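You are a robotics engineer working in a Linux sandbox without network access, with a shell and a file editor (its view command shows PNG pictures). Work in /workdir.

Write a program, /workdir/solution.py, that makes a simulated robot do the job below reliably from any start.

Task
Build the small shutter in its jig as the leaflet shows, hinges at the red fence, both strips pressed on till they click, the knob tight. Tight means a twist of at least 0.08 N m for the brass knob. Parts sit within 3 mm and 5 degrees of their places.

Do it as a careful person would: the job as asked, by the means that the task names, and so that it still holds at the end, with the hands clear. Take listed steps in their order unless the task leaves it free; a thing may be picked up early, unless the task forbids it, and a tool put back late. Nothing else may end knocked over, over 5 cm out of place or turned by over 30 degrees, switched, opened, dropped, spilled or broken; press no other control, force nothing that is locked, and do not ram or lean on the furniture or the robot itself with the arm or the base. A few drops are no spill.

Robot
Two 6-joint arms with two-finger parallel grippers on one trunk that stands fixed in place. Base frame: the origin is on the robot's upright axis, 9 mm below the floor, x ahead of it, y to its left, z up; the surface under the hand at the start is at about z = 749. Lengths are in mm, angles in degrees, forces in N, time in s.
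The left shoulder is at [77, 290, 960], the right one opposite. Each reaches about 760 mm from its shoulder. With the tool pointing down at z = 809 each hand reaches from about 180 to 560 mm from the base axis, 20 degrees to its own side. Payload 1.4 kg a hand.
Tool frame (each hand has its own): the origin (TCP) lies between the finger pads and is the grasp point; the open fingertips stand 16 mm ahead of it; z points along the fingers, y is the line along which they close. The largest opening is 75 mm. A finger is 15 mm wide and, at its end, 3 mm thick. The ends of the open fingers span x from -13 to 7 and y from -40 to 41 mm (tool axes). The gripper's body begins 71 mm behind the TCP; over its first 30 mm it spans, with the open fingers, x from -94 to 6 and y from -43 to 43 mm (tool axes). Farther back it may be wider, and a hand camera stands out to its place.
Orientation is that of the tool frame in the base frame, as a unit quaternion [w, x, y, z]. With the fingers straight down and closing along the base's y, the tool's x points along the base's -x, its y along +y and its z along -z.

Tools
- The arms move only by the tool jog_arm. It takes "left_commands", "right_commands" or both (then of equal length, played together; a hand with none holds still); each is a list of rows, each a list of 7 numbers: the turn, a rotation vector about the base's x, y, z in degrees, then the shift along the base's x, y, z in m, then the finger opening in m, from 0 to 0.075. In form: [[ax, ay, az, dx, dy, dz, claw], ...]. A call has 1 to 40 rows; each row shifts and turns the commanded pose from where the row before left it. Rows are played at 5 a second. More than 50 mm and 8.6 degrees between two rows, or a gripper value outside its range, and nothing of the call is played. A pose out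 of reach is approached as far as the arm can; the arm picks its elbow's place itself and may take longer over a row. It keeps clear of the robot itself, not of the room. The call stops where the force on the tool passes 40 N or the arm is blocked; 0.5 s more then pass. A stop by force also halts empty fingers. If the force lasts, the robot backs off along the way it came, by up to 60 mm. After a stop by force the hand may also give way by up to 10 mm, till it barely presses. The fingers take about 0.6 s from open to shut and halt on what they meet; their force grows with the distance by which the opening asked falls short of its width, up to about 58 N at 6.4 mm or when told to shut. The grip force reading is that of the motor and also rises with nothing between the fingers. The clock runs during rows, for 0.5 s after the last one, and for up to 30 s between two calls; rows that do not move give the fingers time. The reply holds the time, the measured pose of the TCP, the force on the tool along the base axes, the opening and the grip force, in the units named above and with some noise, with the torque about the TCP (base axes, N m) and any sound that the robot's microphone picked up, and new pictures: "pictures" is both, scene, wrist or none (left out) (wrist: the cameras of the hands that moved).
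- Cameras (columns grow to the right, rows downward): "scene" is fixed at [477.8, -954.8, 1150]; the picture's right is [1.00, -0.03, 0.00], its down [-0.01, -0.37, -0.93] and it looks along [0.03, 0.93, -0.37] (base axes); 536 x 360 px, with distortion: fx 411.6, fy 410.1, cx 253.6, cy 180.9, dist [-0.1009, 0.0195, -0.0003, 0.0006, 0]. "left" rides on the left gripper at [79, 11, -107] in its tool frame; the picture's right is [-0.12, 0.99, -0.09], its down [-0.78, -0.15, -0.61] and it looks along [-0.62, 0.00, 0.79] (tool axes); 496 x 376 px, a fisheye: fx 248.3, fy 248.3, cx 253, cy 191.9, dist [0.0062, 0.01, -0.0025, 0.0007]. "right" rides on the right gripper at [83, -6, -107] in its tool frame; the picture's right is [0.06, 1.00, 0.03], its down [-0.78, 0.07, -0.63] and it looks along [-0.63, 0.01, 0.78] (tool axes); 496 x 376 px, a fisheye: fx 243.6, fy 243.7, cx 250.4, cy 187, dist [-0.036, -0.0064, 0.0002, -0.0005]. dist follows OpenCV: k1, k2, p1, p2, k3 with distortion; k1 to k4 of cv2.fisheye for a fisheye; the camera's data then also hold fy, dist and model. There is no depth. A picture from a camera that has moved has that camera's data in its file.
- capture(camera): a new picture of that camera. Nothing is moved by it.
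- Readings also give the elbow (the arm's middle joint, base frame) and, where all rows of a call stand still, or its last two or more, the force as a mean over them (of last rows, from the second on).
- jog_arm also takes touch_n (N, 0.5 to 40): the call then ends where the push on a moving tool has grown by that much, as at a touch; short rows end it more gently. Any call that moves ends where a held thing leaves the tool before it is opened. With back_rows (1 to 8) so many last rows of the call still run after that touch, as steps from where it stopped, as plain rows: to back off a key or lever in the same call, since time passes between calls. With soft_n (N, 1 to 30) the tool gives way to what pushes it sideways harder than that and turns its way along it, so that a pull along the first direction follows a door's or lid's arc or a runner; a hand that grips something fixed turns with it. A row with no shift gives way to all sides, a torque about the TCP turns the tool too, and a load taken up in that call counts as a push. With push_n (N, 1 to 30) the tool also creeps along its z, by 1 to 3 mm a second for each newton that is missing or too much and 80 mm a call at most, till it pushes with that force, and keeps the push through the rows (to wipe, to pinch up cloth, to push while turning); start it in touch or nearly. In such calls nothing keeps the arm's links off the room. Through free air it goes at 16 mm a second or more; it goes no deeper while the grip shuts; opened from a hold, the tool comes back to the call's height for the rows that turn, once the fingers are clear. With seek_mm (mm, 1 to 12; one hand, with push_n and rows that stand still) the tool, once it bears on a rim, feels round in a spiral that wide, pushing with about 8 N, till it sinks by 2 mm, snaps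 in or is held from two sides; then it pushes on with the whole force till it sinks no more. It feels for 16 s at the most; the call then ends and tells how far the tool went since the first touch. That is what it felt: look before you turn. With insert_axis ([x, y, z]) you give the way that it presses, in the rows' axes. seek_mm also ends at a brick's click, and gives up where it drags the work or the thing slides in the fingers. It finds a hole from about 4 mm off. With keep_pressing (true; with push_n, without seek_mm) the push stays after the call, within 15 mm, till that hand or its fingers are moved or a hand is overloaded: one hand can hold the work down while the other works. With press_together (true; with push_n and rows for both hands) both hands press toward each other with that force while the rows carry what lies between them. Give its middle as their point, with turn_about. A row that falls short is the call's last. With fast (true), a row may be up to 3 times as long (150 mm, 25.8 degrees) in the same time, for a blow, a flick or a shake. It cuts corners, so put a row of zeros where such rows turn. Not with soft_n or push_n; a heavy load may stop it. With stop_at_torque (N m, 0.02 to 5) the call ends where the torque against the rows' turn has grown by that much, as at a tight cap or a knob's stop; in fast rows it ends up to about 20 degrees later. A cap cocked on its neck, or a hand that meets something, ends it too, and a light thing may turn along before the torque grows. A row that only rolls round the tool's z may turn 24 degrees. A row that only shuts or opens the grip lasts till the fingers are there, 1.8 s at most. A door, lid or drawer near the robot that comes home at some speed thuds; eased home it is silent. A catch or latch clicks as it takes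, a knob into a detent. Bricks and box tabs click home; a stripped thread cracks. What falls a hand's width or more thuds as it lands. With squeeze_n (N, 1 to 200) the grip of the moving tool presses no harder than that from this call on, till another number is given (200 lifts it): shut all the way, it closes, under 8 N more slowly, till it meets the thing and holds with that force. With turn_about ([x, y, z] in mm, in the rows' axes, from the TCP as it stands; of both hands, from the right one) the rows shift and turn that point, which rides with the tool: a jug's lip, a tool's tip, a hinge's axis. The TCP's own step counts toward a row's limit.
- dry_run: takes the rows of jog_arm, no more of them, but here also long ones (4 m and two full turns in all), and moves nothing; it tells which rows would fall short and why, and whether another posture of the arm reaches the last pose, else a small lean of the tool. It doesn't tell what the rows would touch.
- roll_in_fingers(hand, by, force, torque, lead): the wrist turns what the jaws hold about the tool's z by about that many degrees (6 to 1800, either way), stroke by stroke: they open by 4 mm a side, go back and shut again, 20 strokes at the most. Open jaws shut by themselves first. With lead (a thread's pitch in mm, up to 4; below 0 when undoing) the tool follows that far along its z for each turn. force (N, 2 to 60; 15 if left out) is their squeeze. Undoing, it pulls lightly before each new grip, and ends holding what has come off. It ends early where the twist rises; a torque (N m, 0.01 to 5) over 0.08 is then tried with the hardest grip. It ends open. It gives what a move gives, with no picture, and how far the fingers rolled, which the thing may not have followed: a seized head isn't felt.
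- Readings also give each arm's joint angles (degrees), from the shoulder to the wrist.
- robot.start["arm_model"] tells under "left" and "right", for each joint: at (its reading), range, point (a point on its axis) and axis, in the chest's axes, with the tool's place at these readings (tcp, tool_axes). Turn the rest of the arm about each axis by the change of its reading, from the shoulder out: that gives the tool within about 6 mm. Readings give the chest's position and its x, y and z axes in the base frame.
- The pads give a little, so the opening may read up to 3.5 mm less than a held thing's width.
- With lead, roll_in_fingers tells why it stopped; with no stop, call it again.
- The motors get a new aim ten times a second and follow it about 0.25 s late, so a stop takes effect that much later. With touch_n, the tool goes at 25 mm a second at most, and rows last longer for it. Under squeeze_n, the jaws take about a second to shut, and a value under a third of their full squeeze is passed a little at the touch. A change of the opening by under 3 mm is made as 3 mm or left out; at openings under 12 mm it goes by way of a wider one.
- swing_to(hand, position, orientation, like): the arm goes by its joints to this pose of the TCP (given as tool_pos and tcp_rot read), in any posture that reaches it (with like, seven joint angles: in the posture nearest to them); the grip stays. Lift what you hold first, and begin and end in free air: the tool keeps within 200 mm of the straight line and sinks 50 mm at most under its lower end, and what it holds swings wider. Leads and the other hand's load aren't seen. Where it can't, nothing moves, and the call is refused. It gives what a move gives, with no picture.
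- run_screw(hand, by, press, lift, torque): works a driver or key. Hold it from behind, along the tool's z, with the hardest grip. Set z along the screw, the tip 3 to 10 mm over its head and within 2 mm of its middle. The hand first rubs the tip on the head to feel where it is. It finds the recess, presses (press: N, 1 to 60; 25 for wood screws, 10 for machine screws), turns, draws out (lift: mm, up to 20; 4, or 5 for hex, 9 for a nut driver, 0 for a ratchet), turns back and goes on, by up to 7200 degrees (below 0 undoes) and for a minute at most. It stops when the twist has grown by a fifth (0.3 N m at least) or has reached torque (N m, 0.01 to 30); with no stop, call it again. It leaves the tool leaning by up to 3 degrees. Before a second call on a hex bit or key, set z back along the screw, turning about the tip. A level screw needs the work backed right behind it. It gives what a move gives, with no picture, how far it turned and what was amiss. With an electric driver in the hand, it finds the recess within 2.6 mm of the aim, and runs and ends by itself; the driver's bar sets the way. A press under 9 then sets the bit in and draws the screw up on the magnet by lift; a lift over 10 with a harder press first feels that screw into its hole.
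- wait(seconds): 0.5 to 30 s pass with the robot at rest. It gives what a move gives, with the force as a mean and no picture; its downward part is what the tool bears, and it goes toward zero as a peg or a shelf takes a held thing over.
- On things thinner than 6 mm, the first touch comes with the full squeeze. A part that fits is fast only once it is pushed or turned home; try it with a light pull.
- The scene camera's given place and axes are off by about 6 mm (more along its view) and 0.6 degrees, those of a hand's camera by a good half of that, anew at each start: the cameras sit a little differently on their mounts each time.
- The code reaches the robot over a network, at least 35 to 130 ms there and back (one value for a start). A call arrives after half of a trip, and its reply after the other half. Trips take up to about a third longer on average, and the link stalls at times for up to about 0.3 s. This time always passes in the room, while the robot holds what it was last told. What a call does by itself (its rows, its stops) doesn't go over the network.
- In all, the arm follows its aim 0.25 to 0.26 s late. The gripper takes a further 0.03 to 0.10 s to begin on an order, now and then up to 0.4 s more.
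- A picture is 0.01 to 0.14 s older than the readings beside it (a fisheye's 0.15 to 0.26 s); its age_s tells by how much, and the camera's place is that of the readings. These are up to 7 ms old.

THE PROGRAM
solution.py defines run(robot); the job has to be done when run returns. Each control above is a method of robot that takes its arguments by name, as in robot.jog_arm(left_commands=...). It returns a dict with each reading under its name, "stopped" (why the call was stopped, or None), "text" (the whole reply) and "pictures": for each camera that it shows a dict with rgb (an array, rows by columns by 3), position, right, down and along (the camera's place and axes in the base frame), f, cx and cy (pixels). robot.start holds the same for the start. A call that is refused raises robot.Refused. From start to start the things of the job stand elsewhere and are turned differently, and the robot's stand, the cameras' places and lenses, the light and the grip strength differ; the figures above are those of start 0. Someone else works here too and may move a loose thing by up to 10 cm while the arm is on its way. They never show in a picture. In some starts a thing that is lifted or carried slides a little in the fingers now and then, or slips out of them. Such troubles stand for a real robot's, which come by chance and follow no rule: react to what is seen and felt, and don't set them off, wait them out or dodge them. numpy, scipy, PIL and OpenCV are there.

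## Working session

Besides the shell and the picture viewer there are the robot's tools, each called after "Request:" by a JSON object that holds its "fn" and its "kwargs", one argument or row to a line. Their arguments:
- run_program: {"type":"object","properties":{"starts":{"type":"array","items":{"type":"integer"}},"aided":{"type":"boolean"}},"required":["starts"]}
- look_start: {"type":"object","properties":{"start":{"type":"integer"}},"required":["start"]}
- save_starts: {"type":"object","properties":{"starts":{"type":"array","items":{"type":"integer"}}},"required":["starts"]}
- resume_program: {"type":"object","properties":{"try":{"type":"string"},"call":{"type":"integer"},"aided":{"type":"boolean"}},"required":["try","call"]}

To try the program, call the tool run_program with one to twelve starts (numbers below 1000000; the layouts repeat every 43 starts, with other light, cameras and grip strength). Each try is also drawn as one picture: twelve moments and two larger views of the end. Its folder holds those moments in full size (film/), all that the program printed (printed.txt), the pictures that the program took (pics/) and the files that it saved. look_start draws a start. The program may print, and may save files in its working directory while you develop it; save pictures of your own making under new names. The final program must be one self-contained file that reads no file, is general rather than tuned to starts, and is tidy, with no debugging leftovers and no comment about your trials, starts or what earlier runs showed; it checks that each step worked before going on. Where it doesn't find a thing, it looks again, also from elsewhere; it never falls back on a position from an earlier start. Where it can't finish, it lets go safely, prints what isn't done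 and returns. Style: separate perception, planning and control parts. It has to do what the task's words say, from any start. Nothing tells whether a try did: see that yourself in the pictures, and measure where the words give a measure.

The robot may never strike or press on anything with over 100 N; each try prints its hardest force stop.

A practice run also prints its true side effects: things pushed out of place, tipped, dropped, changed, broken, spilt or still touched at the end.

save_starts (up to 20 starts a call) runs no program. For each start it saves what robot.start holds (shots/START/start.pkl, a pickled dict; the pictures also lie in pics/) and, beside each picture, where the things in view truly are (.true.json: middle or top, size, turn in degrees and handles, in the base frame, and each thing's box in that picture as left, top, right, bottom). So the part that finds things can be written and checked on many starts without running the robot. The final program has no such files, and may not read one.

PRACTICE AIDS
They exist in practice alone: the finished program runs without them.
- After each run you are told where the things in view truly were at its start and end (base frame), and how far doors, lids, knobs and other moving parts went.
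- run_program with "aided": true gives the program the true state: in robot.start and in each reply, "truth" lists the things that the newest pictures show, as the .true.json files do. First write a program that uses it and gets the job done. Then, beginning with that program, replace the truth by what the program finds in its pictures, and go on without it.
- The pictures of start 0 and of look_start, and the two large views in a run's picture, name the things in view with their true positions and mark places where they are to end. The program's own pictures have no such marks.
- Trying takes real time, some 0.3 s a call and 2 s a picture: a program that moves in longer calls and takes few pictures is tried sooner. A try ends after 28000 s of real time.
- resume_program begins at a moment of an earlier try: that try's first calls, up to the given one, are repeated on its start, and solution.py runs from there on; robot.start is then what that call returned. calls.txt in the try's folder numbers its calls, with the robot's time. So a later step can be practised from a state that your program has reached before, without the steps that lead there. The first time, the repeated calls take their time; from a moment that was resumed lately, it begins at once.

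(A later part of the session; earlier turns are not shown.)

```bash
cd /workdir && sed -n 236,370p src/a_geometry.py && sed -n 1,215p src/b_perception.py
```

```text
    slope = np.tan(np.radians(SLOT_LEAN))
    walls = [[(-122.1, 3.5), (-122.1, STILE_TOP)]]
    for mouth, side in itertools.product(SLOT_MOUTHS, (-1, 1)):
        walls.append([(mouth + side * width - slope * depth, STILE_TOP - depth)
                      for width, depth in ((5.3, 0), (3.25, 5.5), (3.25, STILE_TOP - 3.5))])
    walls.append([(122.1, 3.5), (122.1, STILE_TOP)])
    for left, right in zip(walls[::2], walls[1::2]):
        shape.hull([(x, y, z) for x, z in left + right for y in slotted], GREEN)
    for end in (-1, 1):
        shape.box((122.1 * end, 155 * end), (-15.5, 15.5), (0, LAP_TOP), GREEN)
        shape.rod((DOWEL_X * end, 0, LAP_TOP), (DOWEL_X * end, 0, DOWEL_TOP - 1), 3.8, WOOD)
        if hinged:
            shape.rod((62 * end, 18.5, 27), (103 * end, 18.5, 27), 3.0, BRASS, outlined=False)
            shape.box((62 * end, 103 * end), (15, 17), (12, 30.3), BRASS, creased=False)
    if not hinged:
        shape.rod((0, 0, STILE_TOP), (0, 0, STUD_TOP), 2.5, STEEL, outlined=False)
    return shape.finish()


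def bar_shape(half, holes):
    shape = Shape(half)
    shape.box((-half[0], half[0]), (-half[1], half[1]), (0, 2 * half[2]), GREEN)
    for x, radius in holes:
        shape.hole(x, radius)
    return shape.finish()


def slat_shape():
    shape = Shape((73.6, 2.5, 14))
    arc = [(2.5 * np.cos(a), 11.5 + 2.5 * np.sin(a)) for a in np.radians([0, 40, 75, 105, 140, 180])]
    section = [(y, 14 + z) for y, z in arc] + [(-y, 14 - z) for y, z in arc]
    shape.hull([(x, y, z) for x in (-73.6, 73.6) for y, z in section], GREEN, creased=False)
    for z in (2.5, 25.5):
        shape.rounded((-73.6, 0, z), (73.6, 0, z), 2.5)
    for x, (one, two) in itertools.product((-73.6, 73.6), zip(section, np.roll(section, 1, 0))):
        shape.samples.append(shape.line((x, *one), (x, *two)))
    return shape.finish()


def knob_shape():
    shape = Shape((13.5, 13.5, 13))
    ring = turn('z', np.arange(12) * 30.0)[:, :3, 0]
    shape.hull(np.vstack([ring * r + [0, 0, z] for r, z in ((9, 16.6), (12.6, 18.5), (13.6, 21), (12.6, 23.5), (9, 25.4), (3, 26))]), BRASS, creased=False)
    shape.rod((0, 0, 0), (0, 0, 17), 9.0, BRASS)
    for spoke in turn('z', np.arange(24) * 15.0):
        shape.rounded(*apply(spoke, [[9, -0.5, 21], [9, 0.5, 21]]), 4.5)
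    return shape.finish()


def jig_shape():
    shape = Shape((167.2, 109, 0))
    shape.box((-167.2, 167.2), (-109, 109), (0, JIG_FLOOR), WOOD)
    fence = [(0, JIG_FLOOR), (0, JIG_RIM - 3), (2.9, JIG_RIM), (11.6, JIG_RIM), (11.6, JIG_FLOOR)]
    for side in (-1, 1):
        shape.hull([(x, side * (97.4 + d), z) for x in (-167.2, 167.2) for d, z in fence], RED if side > 0 else WOOD)
        shape.hull([(side * (155.6 + d), y, z) for y in (-97.4, 97.4) for d, z in fence], WOOD)
        shape.hull([(side * x, end * (65.5 - d), z) for x in (125.8, 151.3) for end in (-1, 1) for d, z in fence[:3]],
                   WOOD)
    return shape.finish()


def stand_shape(half, floor, bars, top):
    """A plate with two bars across the parts that it carries."""
    shape = Shape((*half, 0))
    shape.box((-half[0], half[0]), (-half[1], half[1]), (0, floor), WOOD)
    for side in (-1, 1):
        shape.box(np.multiply(bars, side), (-half[1], half[1]), (floor, top), WOOD)
    return shape.finish()


def leaflet_shape(half_width):
    """The leaning card and its prop; the origin is the middle of its foot."""
    shape = Shape((half_width, 0, 0))
    profile = np.array([(0, 0), (0.58, 1.28), (0.93, 0)]) * half_width
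    shape.hull([(x, y, z) for x in (-half_width, half_width) for y, z in profile], PAPER)
    return shape.finish()


FINGER_OUTLINE = np.array([(6.4, 23.1, -50.5), (6.1, 14.85, -29.8), (5.9, 7.6, -11.9), (5.8, 2.75, 15.7),
                           (4.6, 0.6, 16.4), (-5.55, 0.4, 16.1), (-18.2, 0.37, 1.85), (-45, 2.1, -28.15)])
FINGERTIP = 16.0


def finger_shape(side):
    """One finger in tool axes, with its pad at y = 0."""
    shape = Shape()
    levels = [(FINGERTIP, -5.7, 3), (-12, -31, 7.6), (-29, -50, 15), (-40, -95, 20), (-52, -95, 24), (-71, -95, 26)]
    for pair in zip(levels, levels[1:]):
        shape.hull([(x, y * side, z) for z, back, thick in pair for x in (back, 6) for y in (0, thick)], DARK)
    return shape.finish()


def palm_shape():
    """The gripper's body and its camera, in the tool frame."""
    shape = Shape()
    shape.box((-95, 9), (-45, 45), (-90, -56), DARK)
    shape.box((-76, -12), (-32, 32), (-200, -90), DARK)
    shape.box((-12, 80), (-12, 12), (-124, -108), DARK)
    shape.hull([(x, y, z) for x, z in ((70, -115), (93, -97), (111, -119), (88, -137)) for y in (-26, 26)], DARK)
    return shape.finish()


def link_shape(xs, ys, zs):
    shape = Shape()
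    shape.box(xs, ys, zs, DARK)
    return shape.finish()


SHAPES = {
    'hinged stile': stile_shape(True),
    'studded stile': stile_shape(False),
    'cross rail': bar_shape((96.9, 15.75, 7.55), [(-STILE_Y, 4.1), (STILE_Y, 4.1)]),
    'two-hole strip': bar_shape((155, 15.5, 3.5), [(-DOWEL_X, 4.1), (DOWEL_X, 4.1)]),
    'three-hole strip': bar_shape((155, 15.5, 3.5), [(-DOWEL_X, 4.1), (DOWEL_X, 4.1), (0, 3.2)]),
    'slat': slat_shape(),
    'knob': knob_shape(),
    'jig': jig_shape(),
    'rack': stand_shape((48.5, 118), RACK_FLOOR, (35, 48.5), 16.5),
    'rest': stand_shape((114, 57), 4, (105, 114), REST_TOP),
    'leaflet': leaflet_shape(230),
}
FINGERS = {side: finger_shape(side) for side in (-1, 1)}
PALM = palm_shape()
WRIST_MOTORS = link_shape((-92, 35), (-36, 36), (-105, 35))
FOREARM_TUBE = link_shape((-32, 32), (-35, 35), (-FOREARM - 30, 30))
CHEST = link_shape((-100, 135), (-410, 410), (870, 925))


def hand_bodies(tool, gap):
    return [(FINGERS[side], tool @ shift(y=side * gap / 2)) for side in (-1, 1)] + [(PALM, tool)]


def arm_bodies(frames, gap):
    """The shapes and poses of a hand and of the links behind it."""
    return hand_bodies(frames[6], gap) + [(WRIST_MOTORS, frames[4]), (FOREARM_TUBE, frames[3])]


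# ======================================================================================================================
# Perception: pictures, one filter for the places of things and the errors of the arms, and finding things
# ======================================================================================================================


def read_joints(hand, reply):
    """The joint angles of a reply in this file's convention, sharpened by the tool position read with them."""
    joints = np.array(reply[hand + '_joint angles'], float)[[0, 1, 3, 4, 5, 6]] - [0, 0, 0, 0, 90, 0]
    if hand == 'left':
        joints[[0, 4, 5]] *= -1
    frames = joint_frames(hand, joints)
    at = frames[6][:3, 3]
    rates = (adjoint(shift(*-at)) @ joint_twists(frames))[:3]
    return joints + rates.T @ np.linalg.solve(rates @ rates.T + 8 * np.eye(3), reply[hand + '_tool_pos'] - at)


def resample(image, pixels, order=cv2.INTER_LINEAR):
    """The image at a two-dimensional array of pixel positions."""
    return cv2.remap(image, pixels.astype(np.float32), None, order)


class Lens:
    def __init__(self, picture):
        self.focal = np.array([picture['f'], picture.get('fy', picture['f'])])
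        self.centre = np.array([picture['cx'], picture['cy']])
        self.bend = np.r_[picture['dist'][::-1], 1]
        self.size = picture['rgb'].shape[:2]

    def project(self, points):
        radius = np.hypot(points[..., 0], points[..., 1]) + 1e-9
        angle = np.minimum(np.arctan2(radius, points[..., 2]), 1.6)
        return points[..., :2] * (angle * np.polyval(self.bend, angle ** 2) / radius)[..., None] * self.focal + self.centre

    def clear_field(self, bodies):
        """The pixels inside the lens's circle that none of the bodies (posed in the camera frame) covers."""
        covered = np.ones(self.size, np.uint8)
        cv2.circle(covered, np.int32(self.centre), self.size[1] // 2 - 5, 0, -1)
        for shape, pose in bodies:
            for corners in shape.corners:
                ends = apply(pose, corners)
                points = np.linspace(ends[:, None], ends[None], 7).reshape(-1, 3)
                points = points[unit(points)[:, 2] > 0.25]
                if len(points) > 2 and norm(ends).min() > 35:
                    cv2.fillConvexPoly(covered, cv2.convexHull(np.int32(self.project(points).round())), 1)
        covered[[0, -1]] = 1
        return 1 - cv2.dilate(covered, np.ones((7, 7), np.uint8))


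class View:
    """A picture of a hand camera, with the posture of both arms when it was taken."""

    def __init__(self, hand, picture, joints, gaps):
        self.hand, self.joints, self.gaps, self.picture = hand, joints, gaps, picture
        red, green, blue = cv2.split(cv2.GaussianBlur(picture['rgb'].astype(np.float32), (0, 0), 0.7) + 12)
        light = 0.3 * red + 0.59 * green + 0.11 * blue
        self.tones = cv2.merge([np.log(light), np.log(green * blue) / 2 - np.log(red), light, (green + blue) / 2 - red])
        self.blueness = np.log(blue / green)
        self.clear = None

    def slopes(self, blur):
        """Steps of lightness and coolness, indexed by tone, row, column and direction."""
        soft = cv2.GaussianBlur(self.tones[..., :2], (0, 0), blur)
        steps = np.stack([cv2.Sobel(soft, -1, 1, 0), cv2.Sobel(soft, -1, 0, 1)], -1) * (2.5 * blur / 8)
        return np.ascontiguousarray(steps.transpose(2, 0, 1, 3))

    def steps_across(self, edges, pixels, reach=6.0):
        """For each edge sample, where the picture steps along its normal in the expected sense, and how strongly."""
        offsets = np.arange(-reach - 1, reach + 1.01, 0.5)
        line = pixels[:, None] + offsets[:, None] * edges.normal[:, None]
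        along = edges.normal[:, None, ::-1] * [1.1, -1.1]
        profile = sum(resample(self.tones, line + k * along, cv2.INTER_CUBIC) for k in (-1, 0, 1)) / 3
        change = profile[:, 2:] - profile[:, :-2]
        size = np.hypot(change[..., 2], change[..., 3])
        before, here, after = size[:, :-2], size[:, 1:-1], size[:, 2:]
        expected = change[np.arange(len(pixels)), 1:-1, edges.tone] * edges.sense[:, None]
        strength = np.minimum(here / (profile[:, 2:-2, 2].clip(0) + 30), 0.15)
        strength *= (here > before) & (here >= after) & ((expected > 0.025) | (edges.sense[:, None] == 0)) & (strength > 0.02)
        fraction = (after - before) / np.maximum(2 * here - before - after, 1e-6)
        return offsets[2:-2] + 0.25 * fraction.clip(-1, 1), strength


class Node:
    """A frame whose pose in its parent is estimated by the scene's filter."""

    def __init__(self, scene, parent, local, spread):
        self.scene, self.parent, self.local = scene, parent, local
        self.block = scene.enrol(self, spread)

    @property
    def pose(self):
        return self.parent.pose @ self.local if self.parent else self.local

    def own_twists(self):
        return adjoint(self.pose)

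    def twists(self):
        """How this frame moves in the base frame with each number of the filter's state."""
        matrix = self.parent.twists() if self.parent else np.zeros((6, len(self.scene.doubt)))
        matrix[:, self.block] = self.own_twists()
        return matrix

    def nudge(self, change):
        self.local = self.local @ from_twist(change)


class Thing(Node):
    def __init__(self, scene, kind):
        super().__init__(scene, scene.table, np.eye(4), np.zeros(6))
        self.kind, self.shape, self.found = kind, SHAPES[kind], False

    @property
    def half(self):
        return self.shape.half * self.scene.scale

    @property
    def held(self):
        return isinstance(self.parent, Tool)

    def body(self, pose=None):
        return self.shape, (self.pose if pose is None else pose) @ np.diag([self.scene.scale] * 3 + [1])


class Tool(Node):
    """Where a hand truly is: each joint has a fixed offset, sags under weight and has some play."""
    PLAY = np.array([0.12, 0.06, 0.06, 0.09, 0.08, 0.08])

    def __init__(self, scene, hand):
        self.hand, self.joints, self.gap, self.cache = hand, np.zeros(6), OPEN, (None, None, None)
        shoulder = Node(scene, None, shift(*SHOULDER[hand]) @ turn('y', -1), [1.2, 1.2, 1.5, 0.2, 0.35, 0.1])
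        super().__init__(scene, shoulder, np.r_[np.zeros(6), 0, 0.06, 0.045, 0.3, 0.55, 1.1, np.zeros(6)],
                         [0.45, 0.3, 0.3, 2.4, 1.9, 2.2, 0, 0.02, 0.02, 0.12, 0.15, 0.4, *self.PLAY])

    def errors(self, joints):
        return self.local[:6] + self.local[6:12] * weight_torques(joint_frames(self.hand, joints)) + self.local[12:]

    def frames_at(self, joints):
        mount = self.parent.pose @ shift(*-SHOULDER[self.hand])
        return [mount @ frame for frame in joint_frames(self.hand, joints + self.errors(joints))]

    def roughly_for(self, poses):
        return backward(self.hand, shift(*SHOULDER[self.hand]) @ inv(self.parent.pose) @ poses) - self.local[:6]

    def joints_for(self, pose):
        """The readings at which the tool truly has this pose."""
        true = self.roughly_for(pose) + self.local[:6]
        return true - self.errors(true - self.errors(true))

    @property
    def frames(self):
        if self.cache[0] is not self.joints or self.cache[1] is not self.local:
            self.cache = self.joints, self.local, self.frames_at(self.joints)
        return self.cache[2]

    @property
    def pose(self):
        return self.frames[6]

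    def bodies(self):
        return arm_bodies(self.frames, self.gap)

    def own_twists(self):
        twists = joint_twists(self.frames)
        return np.c_[twists, twists * weight_torques(self.frames), twists]

    def nudge(self, change):
        self.local = self.local + change

    def follow(self, joints, gap):
        """Takes new readings; what was known about the play fades as the joints move."""
        keep = np.exp(-np.abs(joints - self.joints) / 15 - norm(joints - self.joints) / 100)
        play = np.arange(self.block.stop - 6, self.block.stop)
        self.joints, self.gap, self.local = joints, gap, self.local * np.r_[np.ones(12), keep]
        doubt = self.scene.doubt
        doubt[play] *= keep[:, None]
        doubt[:, play] *= keep
        doubt[play, play] += (1 - keep ** 2) * self.PLAY ** 2


class Match:
    """How many samples of a thing's long and of its short edges were in view, and how many of them were seen."""

    def __init__(self, counts=(0, 0, 0, 0)):
        self.counts = np.array(counts, float)
        self.long, self.long_seen, self.short, self.short_seen = counts
        self.total, self.seen = self.long + self.short, self.long_seen + self.short_seen
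        self.share = self.seen / max(self.total, 1)
        self.score = self.seen - 0.45 * self.total

    def __add__(self, other):
        return Match(self.counts + other.counts)


class Scene:
    """All that is believed about the bench and the arms, with one covariance; its first number is the kit's size."""

    def __init__(self, start):
        self.scale, self.doubt, self.nodes = 1.0, np.array([[0.025 ** 2]]), []
        self.random = np.random.default_rng(0)
        self.table = Node(self, None, shift(z=740.0), [0, 0, 9, 0, 0, 0])
        self.tools, self.cameras, self.lenses, self.grey = {}, {}, {}, dict.fromkeys(HANDS, 0.0)
        for hand in HANDS:
            picture = start['pictures'][hand]
            tool = self.tools[hand] = Tool(self, hand)
            tool.joints = read_joints(hand, start)
            given = shift(*picture['position'])
            given[:3, :3] = Rotation.from_matrix(np.c_[picture['right'], picture['down'], picture['along']]).as_matrix()
            self.cameras[hand] = Node(self, tool, inv(forward(hand, tool.joints)) @ given, [2.5, 2.5, 3.5, .2, .2, .2])
            self.lenses[hand] = Lens(picture)
        first_joints = [tool.block.start for tool in self.tools.values()]
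        self.doubt[np.ix_(first_joints, first_joints)] += SHARED_SWING_ERROR ** 2
        self.things = [Thing(self, kind) for kind in list(SHAPES) + ['cross rail'] + ['slat'] * 7]
        self.jig, self.bench = self.all('jig')[0], None
```

```bash
cd /workdir && cat src/c_finder.py src/d_planning.py src/g_survey.py
```

```text
class Plan:
    """The coolness of a level square around a point, merged from several views, as seen from above."""
    CELL = 2.5

    def __init__(self, scene, views, middle, reach, height, tone=lambda view: view.tones[..., 1]):
        self.middle, self.reach = np.array(middle[:2]), reach
        x, y = np.meshgrid(*[np.arange(-reach, reach + 1, self.CELL) + m for m in self.middle])
        self.points = np.dstack([x, y, np.full_like(x, scene.table.pose[2, 3] + height)]).astype(np.float32)
        total, weights = np.zeros(x.shape), np.full(x.shape, 1e-9)
        for view in views:
            camera = scene.enter(view)
            local = apply(inv(camera).astype(np.float32), self.points)
            pixels = scene.lenses[view.hand].project(local)
            steep = (camera[2, 3] - self.points[..., 2]) / norm(local)
            weight = resample(view.clear, pixels, cv2.INTER_NEAREST) * (steep > 0.3) * steep ** 8
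            total += weight * (resample(tone(view), pixels) - np.median(resample(tone(view), scene.grey[view.hand][None])))
            weights += weight
        self.seen = weights > 1e-6
        self.coolness = (total / weights).astype(np.float32)

    def along(self, pose, xs, y):
        cells = (apply(pose, np.c_[xs, 0 * xs + y, 0 * xs])[:, :2] - self.middle + self.reach) / self.CELL
        return resample(self.coolness, cells[None])[0]

    def spots(self, boxes, count, apart, sense=1, where=True):
        """Level poses at which a pattern of boxes (x, y, length, width, weight) fits best, with their scores."""
        size = len(self.coolness)
        values = np.where(self.seen, self.coolness, np.median(self.coolness[self.seen]) if self.seen.any() else 0)
        values = np.float32(sense * values)
        best, heading = np.full((size, size), -np.inf, np.float32), np.zeros((size, size))
        for angle in np.arange(0, 180, 2.5):
            matrix = cv2.getRotationMatrix2D([self.reach / self.CELL] * 2, angle, 1)
            turned = cv2.warpAffine(values, matrix, (size, size), borderMode=cv2.BORDER_REPLICATE)

            def mean(x, y, length, width):
                box = cv2.blur(turned, [2 * int(side / self.CELL / 2) + 1 for side in (length, width)])
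                return np.roll(box, (-round(y / self.CELL), -round(x / self.CELL)), (0, 1))

            score = cv2.warpAffine(boxes(mean), matrix, (size, size), flags=cv2.WARP_INVERSE_MAP | cv2.INTER_LINEAR)
            heading[score > best] = angle
            best = np.maximum(best, score)
        best[~(self.seen & where)] = -np.inf
        found = []
        while len(found) < count and best.max() > 0.04:
            cell = np.unravel_index(best.argmax(), best.shape)
            pose = shift(*self.points[cell][:2]) @ turn('z', heading[cell])
            found.append((best[cell], pose))
            best[(np.abs(apply(inv(pose), self.points)[..., :2]) < apart).all(-1)] = -np.inf
        return found


def bar_pattern(length, width):
    """A bar that is cooler than both its sides in each of its thirds, and cooler than what lies beyond its ends."""
    def score(mean):
        thirds = [mean(x, 0, length / 3, width - 4) for x in (-length / 3, 0, length / 3)]
        sides = [mean(0, y * (width / 2 + 9), length, 10) for y in (-1, 1)]
        ends = sum(mean(x * (length / 2 - 12), 0, 20, width - 4) - mean(x * (length / 2 + 12), 0, 20, width - 4)
                   for x in (-1, 1))
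        return 0.7 * (np.minimum.reduce(thirds) - 0.7 * np.maximum(*sides) - 0.3 * np.minimum(*sides)) + 0.15 * ends
    return score


def comb_pattern(scale):
    """Eight slats side by side in their rack."""
    def score(mean):
        pitch, length = RACK_PITCH * scale, 140 * scale
        return (sum(mean(0, (k - 3.5) * pitch, length, 7) for k in range(8)) / 8
                - sum(mean(0, (k - 4) * pitch, length, 7) for k in range(9)) / 9)
    return score


ROUGHLY_LEVEL = np.array([6, 4, 0.1, 0.1, 0.05, 1.5])
FIRST_SPREAD = {'jig': [8, 4, 0, 0.02, 0.02, 1.5], 'rack': [6, 5, 0, 0.02, 0.02, 1.5], 'slat': [3, 0.5, 0.3, 3, 0.1, 0.5],
                'knob': [2, 2, 0.1, 0.1, 0.1, 0], 'rest': np.zeros(6), 'leaflet': np.zeros(6)}


class Finder:
    """Finds things whose place isn't known: guesses from plans of the bench, each tested on the pictures."""

    def __init__(self, scene):
        self.scene = scene

    def best_views(self, views, thing, count):
        """The views that together show most of a thing."""
        points, worth = apply(thing.body()[1], thing.shape.samples[::4, :3]), []
        for view in views:
            camera = self.scene.enter(view)
            local = apply(inv(camera), points)
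            clear = resample(view.clear, self.scene.lenses[view.hand].project(local[:, None]), cv2.INTER_NEAREST)[:, 0]
            worth.append(clear * (camera[2, 3] - points[:, 2]) ** 2 / norm(local) ** 3)
        worth, chosen = np.array(worth), []
        for _ in range(min(count, len(views))):
            chosen.append(worth.sum(1).argmax())
            worth *= np.where(worth[chosen[-1]] > 0, 0.5, 1)
            worth[chosen] = -1
        return [views[k] for k in chosen]

    def settle_on(self, views, guesses, least=0.6, count=3):
        """Tries guesses (thing, parent, local pose, spread) on the views and keeps the best if it is good enough."""
        scene, before, results = self.scene, self.scene.save(), []
        for thing, parent, local, spread in guesses:
            scene.put(thing, parent, local, spread)
            if not results:
                views = self.best_views(views, thing, count)
            match = sum((scene.track(view, [thing])[thing] for view in views), Match())
            trace('guess', thing.kind, thing.pose[:3, 3], match.counts, match.share, match.score)
            results.append((match, thing, scene.save()))
            scene.restore(before)
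        match, thing, after = max(results, key=lambda result: result[0].score)
        if match.share < least or match.seen < 12:
            return None
        scene.restore(after)
        return thing

    def lying(self, thing, spot, height=0.0):
        return spot @ shift(z=thing.half[2] + height * self.scene.scale)

    def jig(self, views):
        """The jig is found by its red fence."""
        scene, fences = self.scene, []
        for view in views:
            plan = Plan(scene, [view], (500, 0), 450, JIG_RIM)
            fences += [(score, spot, view) for score, spot in plan.spots(bar_pattern(334, 12), 1, 0, sense=-1)]
        for _, spot, view in sorted(fences, key=lambda fence: -fence[0])[:3]:
            guesses = [(scene.jig, scene.table, spot @ turn('z', angle) @ shift(y=-104), FIRST_SPREAD['jig'])
                       for angle in (0, 180)]
            if self.settle_on([view], guesses, least=0.55):
                return

    def refit(self, views, first_doubt, orders):
        """Fits the arms' errors and all known things anew. A false match misleads later ones, so orders are compared."""
        scene, results = self.scene, []
        scene.doubt = first_doubt.copy()
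        for thing in scene.known():
            scene.put(thing, thing.parent, thing.local, FIRST_SPREAD.get(thing.kind, ROUGHLY_LEVEL))
        things, start = [thing for thing in scene.known() if thing.kind not in FITTINGS[1:]], scene.save()
        for _ in range(orders):
            scene.restore(start)
            score = 0
            for view in scene.random.permutation(views):
                before, match = scene.save(), sum(scene.track(view, things).values(), Match())
                score += match.score
                if match.share < 0.6:
                    scene.restore(before)
            results.append((score, scene.save()))
        trace('refit', [round(result[0]) for result in results])
        scene.restore(max(results, key=lambda result: result[0])[1])

    def unexplained(self, points):
        """Which points are on the bench, in front of the leaflet and not on a loose thing that is known."""
        on_jig = apply(inv(self.scene.jig.pose), points)
        free = (np.abs(on_jig[..., 0]) < 680) & (on_jig[..., 1] > -260) & (on_jig[..., 1] < 560)
        for thing in self.scene.known():
            local = apply(inv(thing.pose), points)
            if thing.kind == 'leaflet':
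                free &= (local[..., 1] < 0) | (np.abs(local[..., 0]) > thing.half[0] + 0.1 * local[..., 1])
            elif thing.kind not in FITTINGS:
                local = apply(inv(thing.pose), points * [1, 1, 0] + [0, 0, thing.pose[2, 3]])
                free &= (np.abs(local) > thing.half + 5).any(-1)
        return free

    def leaflet(self, views):
        """The leaflet's foot is a long step from wood to paper behind the red fence."""
        scene, leaflet = self.scene, self.scene.all('leaflet')[0]
        plan = Plan(scene, views, apply(scene.jig.pose, [0, 280, 0]), 550, 0)
        on_jig = apply(inv(scene.jig.pose), plan.points)
        behind = (np.abs(on_jig[..., 0]) < 220) & (on_jig[..., 1] > 125) & (on_jig[..., 1] < 420)

        plan.coolness = plan.coolness.clip(np.percentile(plan.coolness[behind], 15), None)

        def foot(mean):
            steps = np.sort([mean(x, 6, 90, 8) - mean(x, -8, 90, 10) for x in (-135, -45, 45, 135)], 0)
            return np.maximum(steps[:3].mean(0), -steps[1:].mean(0))

        for score, spot in plan.spots(foot, 4, (100, 15), where=behind):
            facing = spot[:3, 1] @ scene.jig.pose[:3, 1]
            spot = spot @ turn('z', 180 * (facing < 0))
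            xs = np.arange(-350, 351, 5.0)
            step = plan.along(spot, xs, 6) - plan.along(spot, xs, -7)
            usual = np.median(step[40:100])
            if abs(facing) > 0.8 and usual > 0.05:
                gain = np.cumsum(step.clip(0, 0.7 * usual) - 0.3 * usual)
                width = xs - xs[:, None]
                merit = np.where((width > 370) & (width < 500), gain - gain[:, None], -np.inf)
                ends = xs[list(np.unravel_index(merit.argmax(), merit.shape))]
                leaflet.shape = leaflet_shape((np.ptp(ends) / 2 + 5) / scene.scale)
                scene.put(leaflet, scene.jig, inv(scene.jig.local) @ spot @ shift(ends.mean(), -2), np.zeros(6))
                return

    def knob(self, views):
        """The knob is a small spot that is yellower than the wood around it."""
        scene, knob = self.scene, self.scene.all('knob')[0]
        plan = Plan(scene, views, apply(scene.jig.pose, [0, 100, 0]), 450, 10, lambda view: view.blueness)
        free = self.unexplained(plan.points) & plan.seen
        blue = np.where(plan.seen, plan.coolness, 9).clip(None, np.percentile(plan.coolness[free], 50))
        disc = cv2.getStructuringElement(cv2.MORPH_ELLIPSE, (17, 17))
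        yellow = free * cv2.GaussianBlur(cv2.morphologyEx(blue, cv2.MORPH_BLACKHAT, disc), (0, 0), 2.5)
        for _ in range(3):
            spot = plan.points[np.unravel_index(yellow.argmax(), yellow.shape)]
            trace('round', spot, yellow.max())
            around = spot + np.vstack([np.zeros(3), *[reach * turn('z', np.arange(0, 360, 40))[:, :3, 0] for reach in (7, 14)]])
            guesses = [(knob, scene.table, self.lying(knob, shift(*at[:2])), FIRST_SPREAD['knob']) for at in around]
            if yellow.max() < 0.13 or self.settle_on(views, guesses, count=5):
                return
            yellow[norm(plan.points - spot) < 25] = 0

    def parts(self, views, things):
        """Finds stiles, strips and rails that lie as they were laid out."""
        scene = self.scene
        plan = Plan(scene, views, apply(scene.jig.pose, [0, 80, 0]), 750, 20)
        for kinds, length in ((('stile', 'strip'), 310), (('rail',), 194)):
            free = self.unexplained(plan.points)
            for _, spot in plan.spots(bar_pattern(length * scene.scale, 33), 7, (length / 2, 24), where=free):
                missing = {thing.kind: thing for thing in things if thing.kind.endswith(kinds) and not thing.found}
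                guesses = [(thing, scene.table, self.lying(thing, spot @ turn('z', angle), REST_TOP * ('strip' in kind)),
                            ROUGHLY_LEVEL) for kind, thing in missing.items() for angle in (0, 180)[:1 + ('stile' in kind)]]
                if guesses:
                    self.settle_on(views, guesses)

    def rack(self, views):
        scene, rack = self.scene, self.scene.all('rack')[0]
        plan = Plan(scene, views, apply(scene.jig.pose, [0, 80, 0]), 750, 22)
        for _, spot in plan.spots(comb_pattern(scene.scale), 3, (60, 15), where=self.unexplained(plan.points)):
            before = scene.save()
            scene.put(rack, scene.table, spot, FIRST_SPREAD['rack'])
            for k, slat in enumerate(scene.all('slat')):
                local = self.lying(slat, shift(y=(k - 3.5) * RACK_PITCH * scene.scale), RACK_FLOOR)
                scene.put(slat, rack, local, [0, 0.5, 0.3, 3, 0.1, 0.5])
            chosen = self.best_views(views, rack, 3)
            for view in chosen:
                scene.track(view, scene.all('slat'), short=False)
            good = [self.settle_on(chosen, [(slat, rack, slat.local, [10, 0.5, 0.3, 3, 0.1, 0.3])], least=0.4)
                    for slat in scene.all('slat')]
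            if sum(map(bool, good)) >= 6:
                return
            scene.restore(before)

    def rest(self):
        """The rest lies under the two strips."""
        scene, strips = self.scene, self.scene.all('strip')
        if all(strip.found for strip in strips):
            local = strips[0].local.copy()
            local[:3, 3] = (strips[0].local[:3, 3] + strips[1].local[:3, 3]) * [0.5, 0.5, 0]
            scene.put(scene.all('rest')[0], scene.table, local, np.zeros(6))


# ======================================================================================================================
# Planning: free ways, places to look from, grasps, and how a part gets to its seat
# ======================================================================================================================

TRUNK = link_shape((-150, 135), (-410, 410), (300, 1040))
WALL = [link_shape((-1100, -655), (-600, 900), (0, 135)), link_shape((-1100, -740), (-600, 900), (0, 900))]
FINGERS_DOWN = turn('y', 180)


def posture(hand, inward, reach, height, tilt=0.0, lean=0.0, roll=0.0):
    """Joint angles that put the fingers, pointing about down, at polar coordinates around the arm's first axis."""
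    swing = inward * (-1 if hand == 'left' else 1)
    return backward(hand, shift(*SHOULDER[hand][:2]) @ turn('z', swing) @ shift(reach, 0, height)
                    @ turn('y', 180 - tilt) @ turn('x', lean) @ turn('z', roll))


def between(hand, start, goal, stride, angle):
    """Postures on the straight way in joint space, without the start, at most this far apart."""
    places = forward(hand, np.linspace(start, goal, 9))[:, :3, 3]
    count = max(8 * norm(np.diff(places, axis=0)).max() / stride, np.abs(goal - start).sum() / angle / 1.6, 1)
    return list(np.linspace(start, goal, int(np.ceil(count)) + 1)[1:])


class Body:
    """A shape at a pose, ready for distance tests."""

    def __init__(self, shape, pose, padding=0.0):
        self.shape, self.back, self.padding = shape, inv(pose), padding
        self.points = apply(pose, shape.points)
        self.low, self.high = self.points.min(0) - padding, self.points.max(0) + padding

    def room(self, other, enough):
        """The distance to another body, if that is less than enough."""
        if max((self.low - other.high).max(), (other.low - self.high).max()) > enough:
            return enough
        padding = self.padding + other.padding
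        for one, two in ((self, other), (other, self)):
            points, reach = apply(two.back, one.points), max(enough + padding, 0)
            points = points[((points > two.shape.low - reach) & (points < two.shape.high + reach)).all(1)]
            if len(points):
                enough = min(enough, two.shape.distance(points).min() - padding)
        return enough


def padded_arm(frames, gap, extra=0.0):
    return [Body(*body, padding + extra) for body, padding in zip(arm_bodies(frames, gap), (0, 0, 4, 10, 10))]


class Space:
    """What one arm, with the thing that it holds, has to keep clear of."""
    MARGIN = 16.0

    def __init__(self, scene, hand, without=(), alone=False):
        self.hand, self.tool, self.floor = hand, scene.tools[hand], scene.table.pose[2, 3]
        other = scene.tools[OTHER[hand]]
        things = [thing for thing in scene.known() if thing not in without]
        self.held = [thing for thing in things if thing.parent is self.tool]
        self.bodies = [Body(*thing.body(), 14 * (thing.kind == 'leaflet')) for thing in things if thing not in self.held]
        self.bodies.append(Body(TRUNK, shift(), -self.MARGIN))
        if scene.jig.found:
            self.bodies += [Body(shape, scene.jig.pose, -self.MARGIN) for shape in WALL]
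        if not alone:
            self.bodies += padded_arm(other.frames, other.gap, 20)

    def room_for(self, bodies, enough, floor=True):
        if floor:
            enough = min(enough, *[body.low[2] - self.floor for body in bodies])
        for body, obstacle in itertools.product(bodies, self.bodies):
            enough = body.room(obstacle, enough)
        return enough

    def room(self, joints, gap=None, enough=MARGIN, floor=True):
        frames = self.tool.frames_at(joints)
        held = [Body(*thing.body(frames[6] @ thing.local)) for thing in self.held]
        return self.room_for(padded_arm(frames, self.tool.gap if gap is None else gap) + held, enough, floor)

    def route(self, goal, gap=None):
        """Postures that lead freely from where the arm is to the goal, or None."""
        start = self.tool.joints
        ends = [(forward(self.hand, end)[:3, 3], self.room(end, gap) - 3) for end in (start, goal)]

        def free(one, two):
            for joints in between(self.hand, one, two, 22, 7):
                place = forward(self.hand, joints)[:3, 3]
                needed = min(self.MARGIN, *[room + 0.2 * norm(place - end) for end, room in ends])
                if self.room(joints, gap, needed) < needed:
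                    return False
            return True

        def withdrawn(joints, up, out=0):
            change = [out if self.hand == 'left' else -out, -up, 0, up, 0, 0]
            return np.clip(joints + change, JOINT_LOW + 3, JOINT_HIGH - 3)

        def tucked(joints):
            return np.r_[joints[0], 15, 82, 72, 0, joints[5]]

        middle = (start + goal) / 2
        for detour in ([], [withdrawn(middle, 6)], [withdrawn(middle, 14)], [withdrawn(start, 7), withdrawn(goal, 7)],
                       [withdrawn(start, 3, 15), withdrawn(goal, 3, 15)], [tucked(middle)], [tucked(start), tucked(goal)]):
            stops = [start, *detour, goal]
            if all(map(free, stops, stops[1:])):
                return stops[1:]
        random, trees = np.random.default_rng(0), ([[start]], [[goal]])
        for k in range(300):
            tree, other = trees[k % 2], trees[1 - k % 2]
            branch = tree[random.integers(len(tree))]
            stop = withdrawn(random.normal(0.8 * branch[-1] + 0.2 * tucked(branch[-1]), [14, 8, 8, 12, 12, 20]), 0)
            if free(branch[-1], stop):
                tree.append(branch + [stop])
                nearest = min(other, key=lambda twig: norm(twig[-1] - stop))
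                if free(stop, nearest[-1]):
                    return (tree[-1] + nearest[::-1])[::-1 if k % 2 else 1][1:]
        return None


class Lookout:
    """Chooses postures from which a hand's camera sees given points well."""

    def __init__(self, scene, hand):
        self.scene, self.hand = scene, hand
        drawn = np.random.default_rng(0).uniform([-60, 200, 800, -25, -25, -105], [85, 560, 1040, 35, 25, 105], (9000, 6))
        postures = posture(hand, *drawn.T)
        self.postures = postures[joint_room(postures) > 5]
        mount = scene.cameras[hand].local
        self.cameras = forward(hand, self.postures) @ mount
        field = scene.lenses[hand].clear_field(hand_bodies(inv(mount), OPEN))
        self.field = ((cv2.distanceTransform(field, cv2.DIST_L2, 3) - 6) / 30).clip(0, 1)

    def worth(self, cameras, points):
        """How well each of the cameras sees each of the points: about 1 from 300 mm straight above."""
        rays = points - cameras[:, None, :3, 3]
        clear = resample(self.field, self.scene.lenses[self.hand].project(rays @ cameras[:, :3, :3]), cv2.INTER_NEAREST)
        return clear * unit(rays)[..., 2] ** 2 * 300 / norm(rays).clip(170)

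    def route(self, points, weights=1.0, unlike=(), others=()):
        """The way to the best free posture, or None.

        Its camera is away from the places in unlike, and it leaves room for the other arm's postures in others.
        """
        worth = self.worth(self.cameras, points) ** 0.5 * weights
        worth *= 1 - np.abs(self.postures - self.scene.tools[self.hand].joints).sum(1, keepdims=True) / 2000
        for place in unlike:
            worth *= (norm(self.cameras[:, None, :3, 3] - place) / 90).clip(0.5, 1)
        space, other = Space(self.scene, self.hand), self.scene.tools[OTHER[self.hand]]
        for joints in others:
            space.bodies += padded_arm(other.frames_at(joints), other.gap, 20)
        free = []
        for k in np.argsort(-worth.sum(1))[:min(1500, np.count_nonzero(worth.sum(1)))]:
            if len(free) < 25 and space.room(self.postures[k], OPEN, 35) >= 35:
                eye = self.cameras[k, :3, 3]
                for shape, pose in other.bodies():
                    hidden, along = shape.cast(apply(inv(pose), eye), (points - eye) @ pose[:3, :3])[:2]
                    worth[k, hidden[along < 1]] = 0
                free.append(k)
        routes = (space.route(self.postures[k], OPEN) for k in sorted(free, key=lambda k: -worth[k].sum())[:4])
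        return next(filter(None, routes), None)


# ======================================================================================================================
# The job: getting to know the bench, then part after part
# ======================================================================================================================


class Survey:
    """Moves the cameras about till the things that aren't known are found."""

    def __init__(self, scene, arms, start):
        self.scene, self.arms, self.finder = scene, arms, Finder(scene)
        joints = {hand: tool.joints for hand, tool in scene.tools.items()}
        self.views = [View(hand, start['pictures'][hand], joints, dict.fromkeys(HANDS, OPEN)) for hand in HANDS]
        for view in self.views:
            scene.calibrate_mount(view)
        self.lookouts = {hand: Lookout(scene, hand) for hand in HANDS}

    def look_from(self, hand, route):
        if route:
            self.arms[hand].travel(route, OPEN)
            self.views.append(self.arms[hand].look())
        return bool(route)

    def resume(self):
        """Returns the belief about the arms from older views to the present."""
        self.scene.enter(self.views[-1])

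    def park(self, hand):
        """Takes an arm out of the other's way."""
        space, arm = Space(self.scene, hand), self.arms[hand]
        for inward in (-40, -25, -10, 0):
            joints = posture(hand, inward, 270, 970)
            if space.room(joints, enough=40) >= 40 or not inward:
                if np.abs(joints - arm.tool.joints).max() > 3:
                    arm.travel(space.route(joints))
                return

    def first_look(self):
        """Finds the jig and the leaflet from high postures close to the trunk."""
        scene, leaflet = self.scene, self.scene.all('leaflet')[0]
        for inward, reach, height in ((0, 300, 985), (28, 320, 985), (15, 240, 985), (30, 260, 960), (12, 350, 965)):
            for hand in sorted(HANDS, key=lambda hand: abs(scene.tools[hand].pose[1, 3])):
                if self.look_from(hand, Space(scene, hand).route(posture(hand, inward, reach, height))):
                    scene.calibrate_mount(self.views[-1])
            if inward:
                before, first_doubt = scene.save(), scene.doubt.copy()
                self.finder.jig(self.views)
                if scene.jig.found:
                    self.finder.refit(self.views, first_doubt, 6)
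                    self.finder.leaflet(self.views)
                if leaflet.found:
                    self.resume()
                    return first_doubt
                scene.restore(before)
        raise Trouble("the jig and the leaflet weren't found")

    def cover(self, points, wanted, most):
        """Takes new views, with whichever hand is nearer, till each of the points was seen well enough."""
        seen, places = np.zeros(len(points)), []
        for _ in range(most):
            lacking = (wanted - seen).clip(0)
            if lacking.mean() < 0.1 * wanted:
                break
            side = np.average(np.tanh(points[:, 1] / 100), weights=lacking)
            for hand in HANDS[::1 if side > 0 else -1]:
                lookout = self.lookouts[hand]
                if self.look_from(hand, lookout.route(points, lacking, places)):
                    camera = self.scene.cameras[hand].pose
                    seen += lookout.worth(camera[None], points)[0]
                    places.append(camera[:3, 3])
                    break

    def bench(self):
        """Points on the part of the bench where the kit is laid out."""
        x, y = np.meshgrid(np.arange(-560, 561, 56.0), np.arange(-130, 300, 52.0))
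        points = apply(self.scene.jig.pose, np.c_[x.ravel(), y.ravel(), 0 * x.ravel() + 20])
        return points[self.finder.unexplained(points)]

    def find_kit(self):
        scene, finder = self.scene, self.finder
        first_doubt = self.first_look()
        for most in (10, 6, 6):
            self.cover(self.bench(), 1.3, most)
            finder.refit(self.views, first_doubt, 4)
            finder.leaflet(self.views)
            for _ in range(2):
                parts = [thing for thing in scene.all('stile', 'strip', 'rail') if not thing.found]
                if parts:
                    finder.parts(self.views, parts)
                if any(thing.found for thing in parts):
                    finder.refit(self.views, first_doubt, 2)
            if not scene.all('rack')[0].found:
                finder.rack(self.views)
            if not scene.all('knob')[0].found:
                finder.knob(self.views)
            finder.rest()
            self.resume()
            missing = {thing.kind for thing in scene.things if not thing.found}
            trace('!survey', len(self.views), missing)
            if not missing:
                break
        scene.mark_bench()

    def search(self, thing):
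        """Looks for a thing around the place where it was last believed to be."""
        scene = self.scene
        x, y = np.meshgrid(*[np.linspace(-1, 1, 7) * (100 + thing.half[0] / 2)] * 2)
        points = np.c_[x.ravel() + thing.pose[0, 3], y.ravel() + thing.pose[1, 3], 0 * x.ravel() + scene.table.pose[2, 3] + 20]
        self.views = []
        self.cover(points, 2, 4)
        if not self.views:
            raise Trouble('no place to look from')
        if thing.kind == 'knob':
            self.finder.knob(self.views)
        else:
            self.finder.parts(self.views, [thing])
        self.resume()
        trace('!search', thing.kind, thing.found, thing.pose[:3, 3])
        if not thing.found:
            raise RuntimeError('lost')
```

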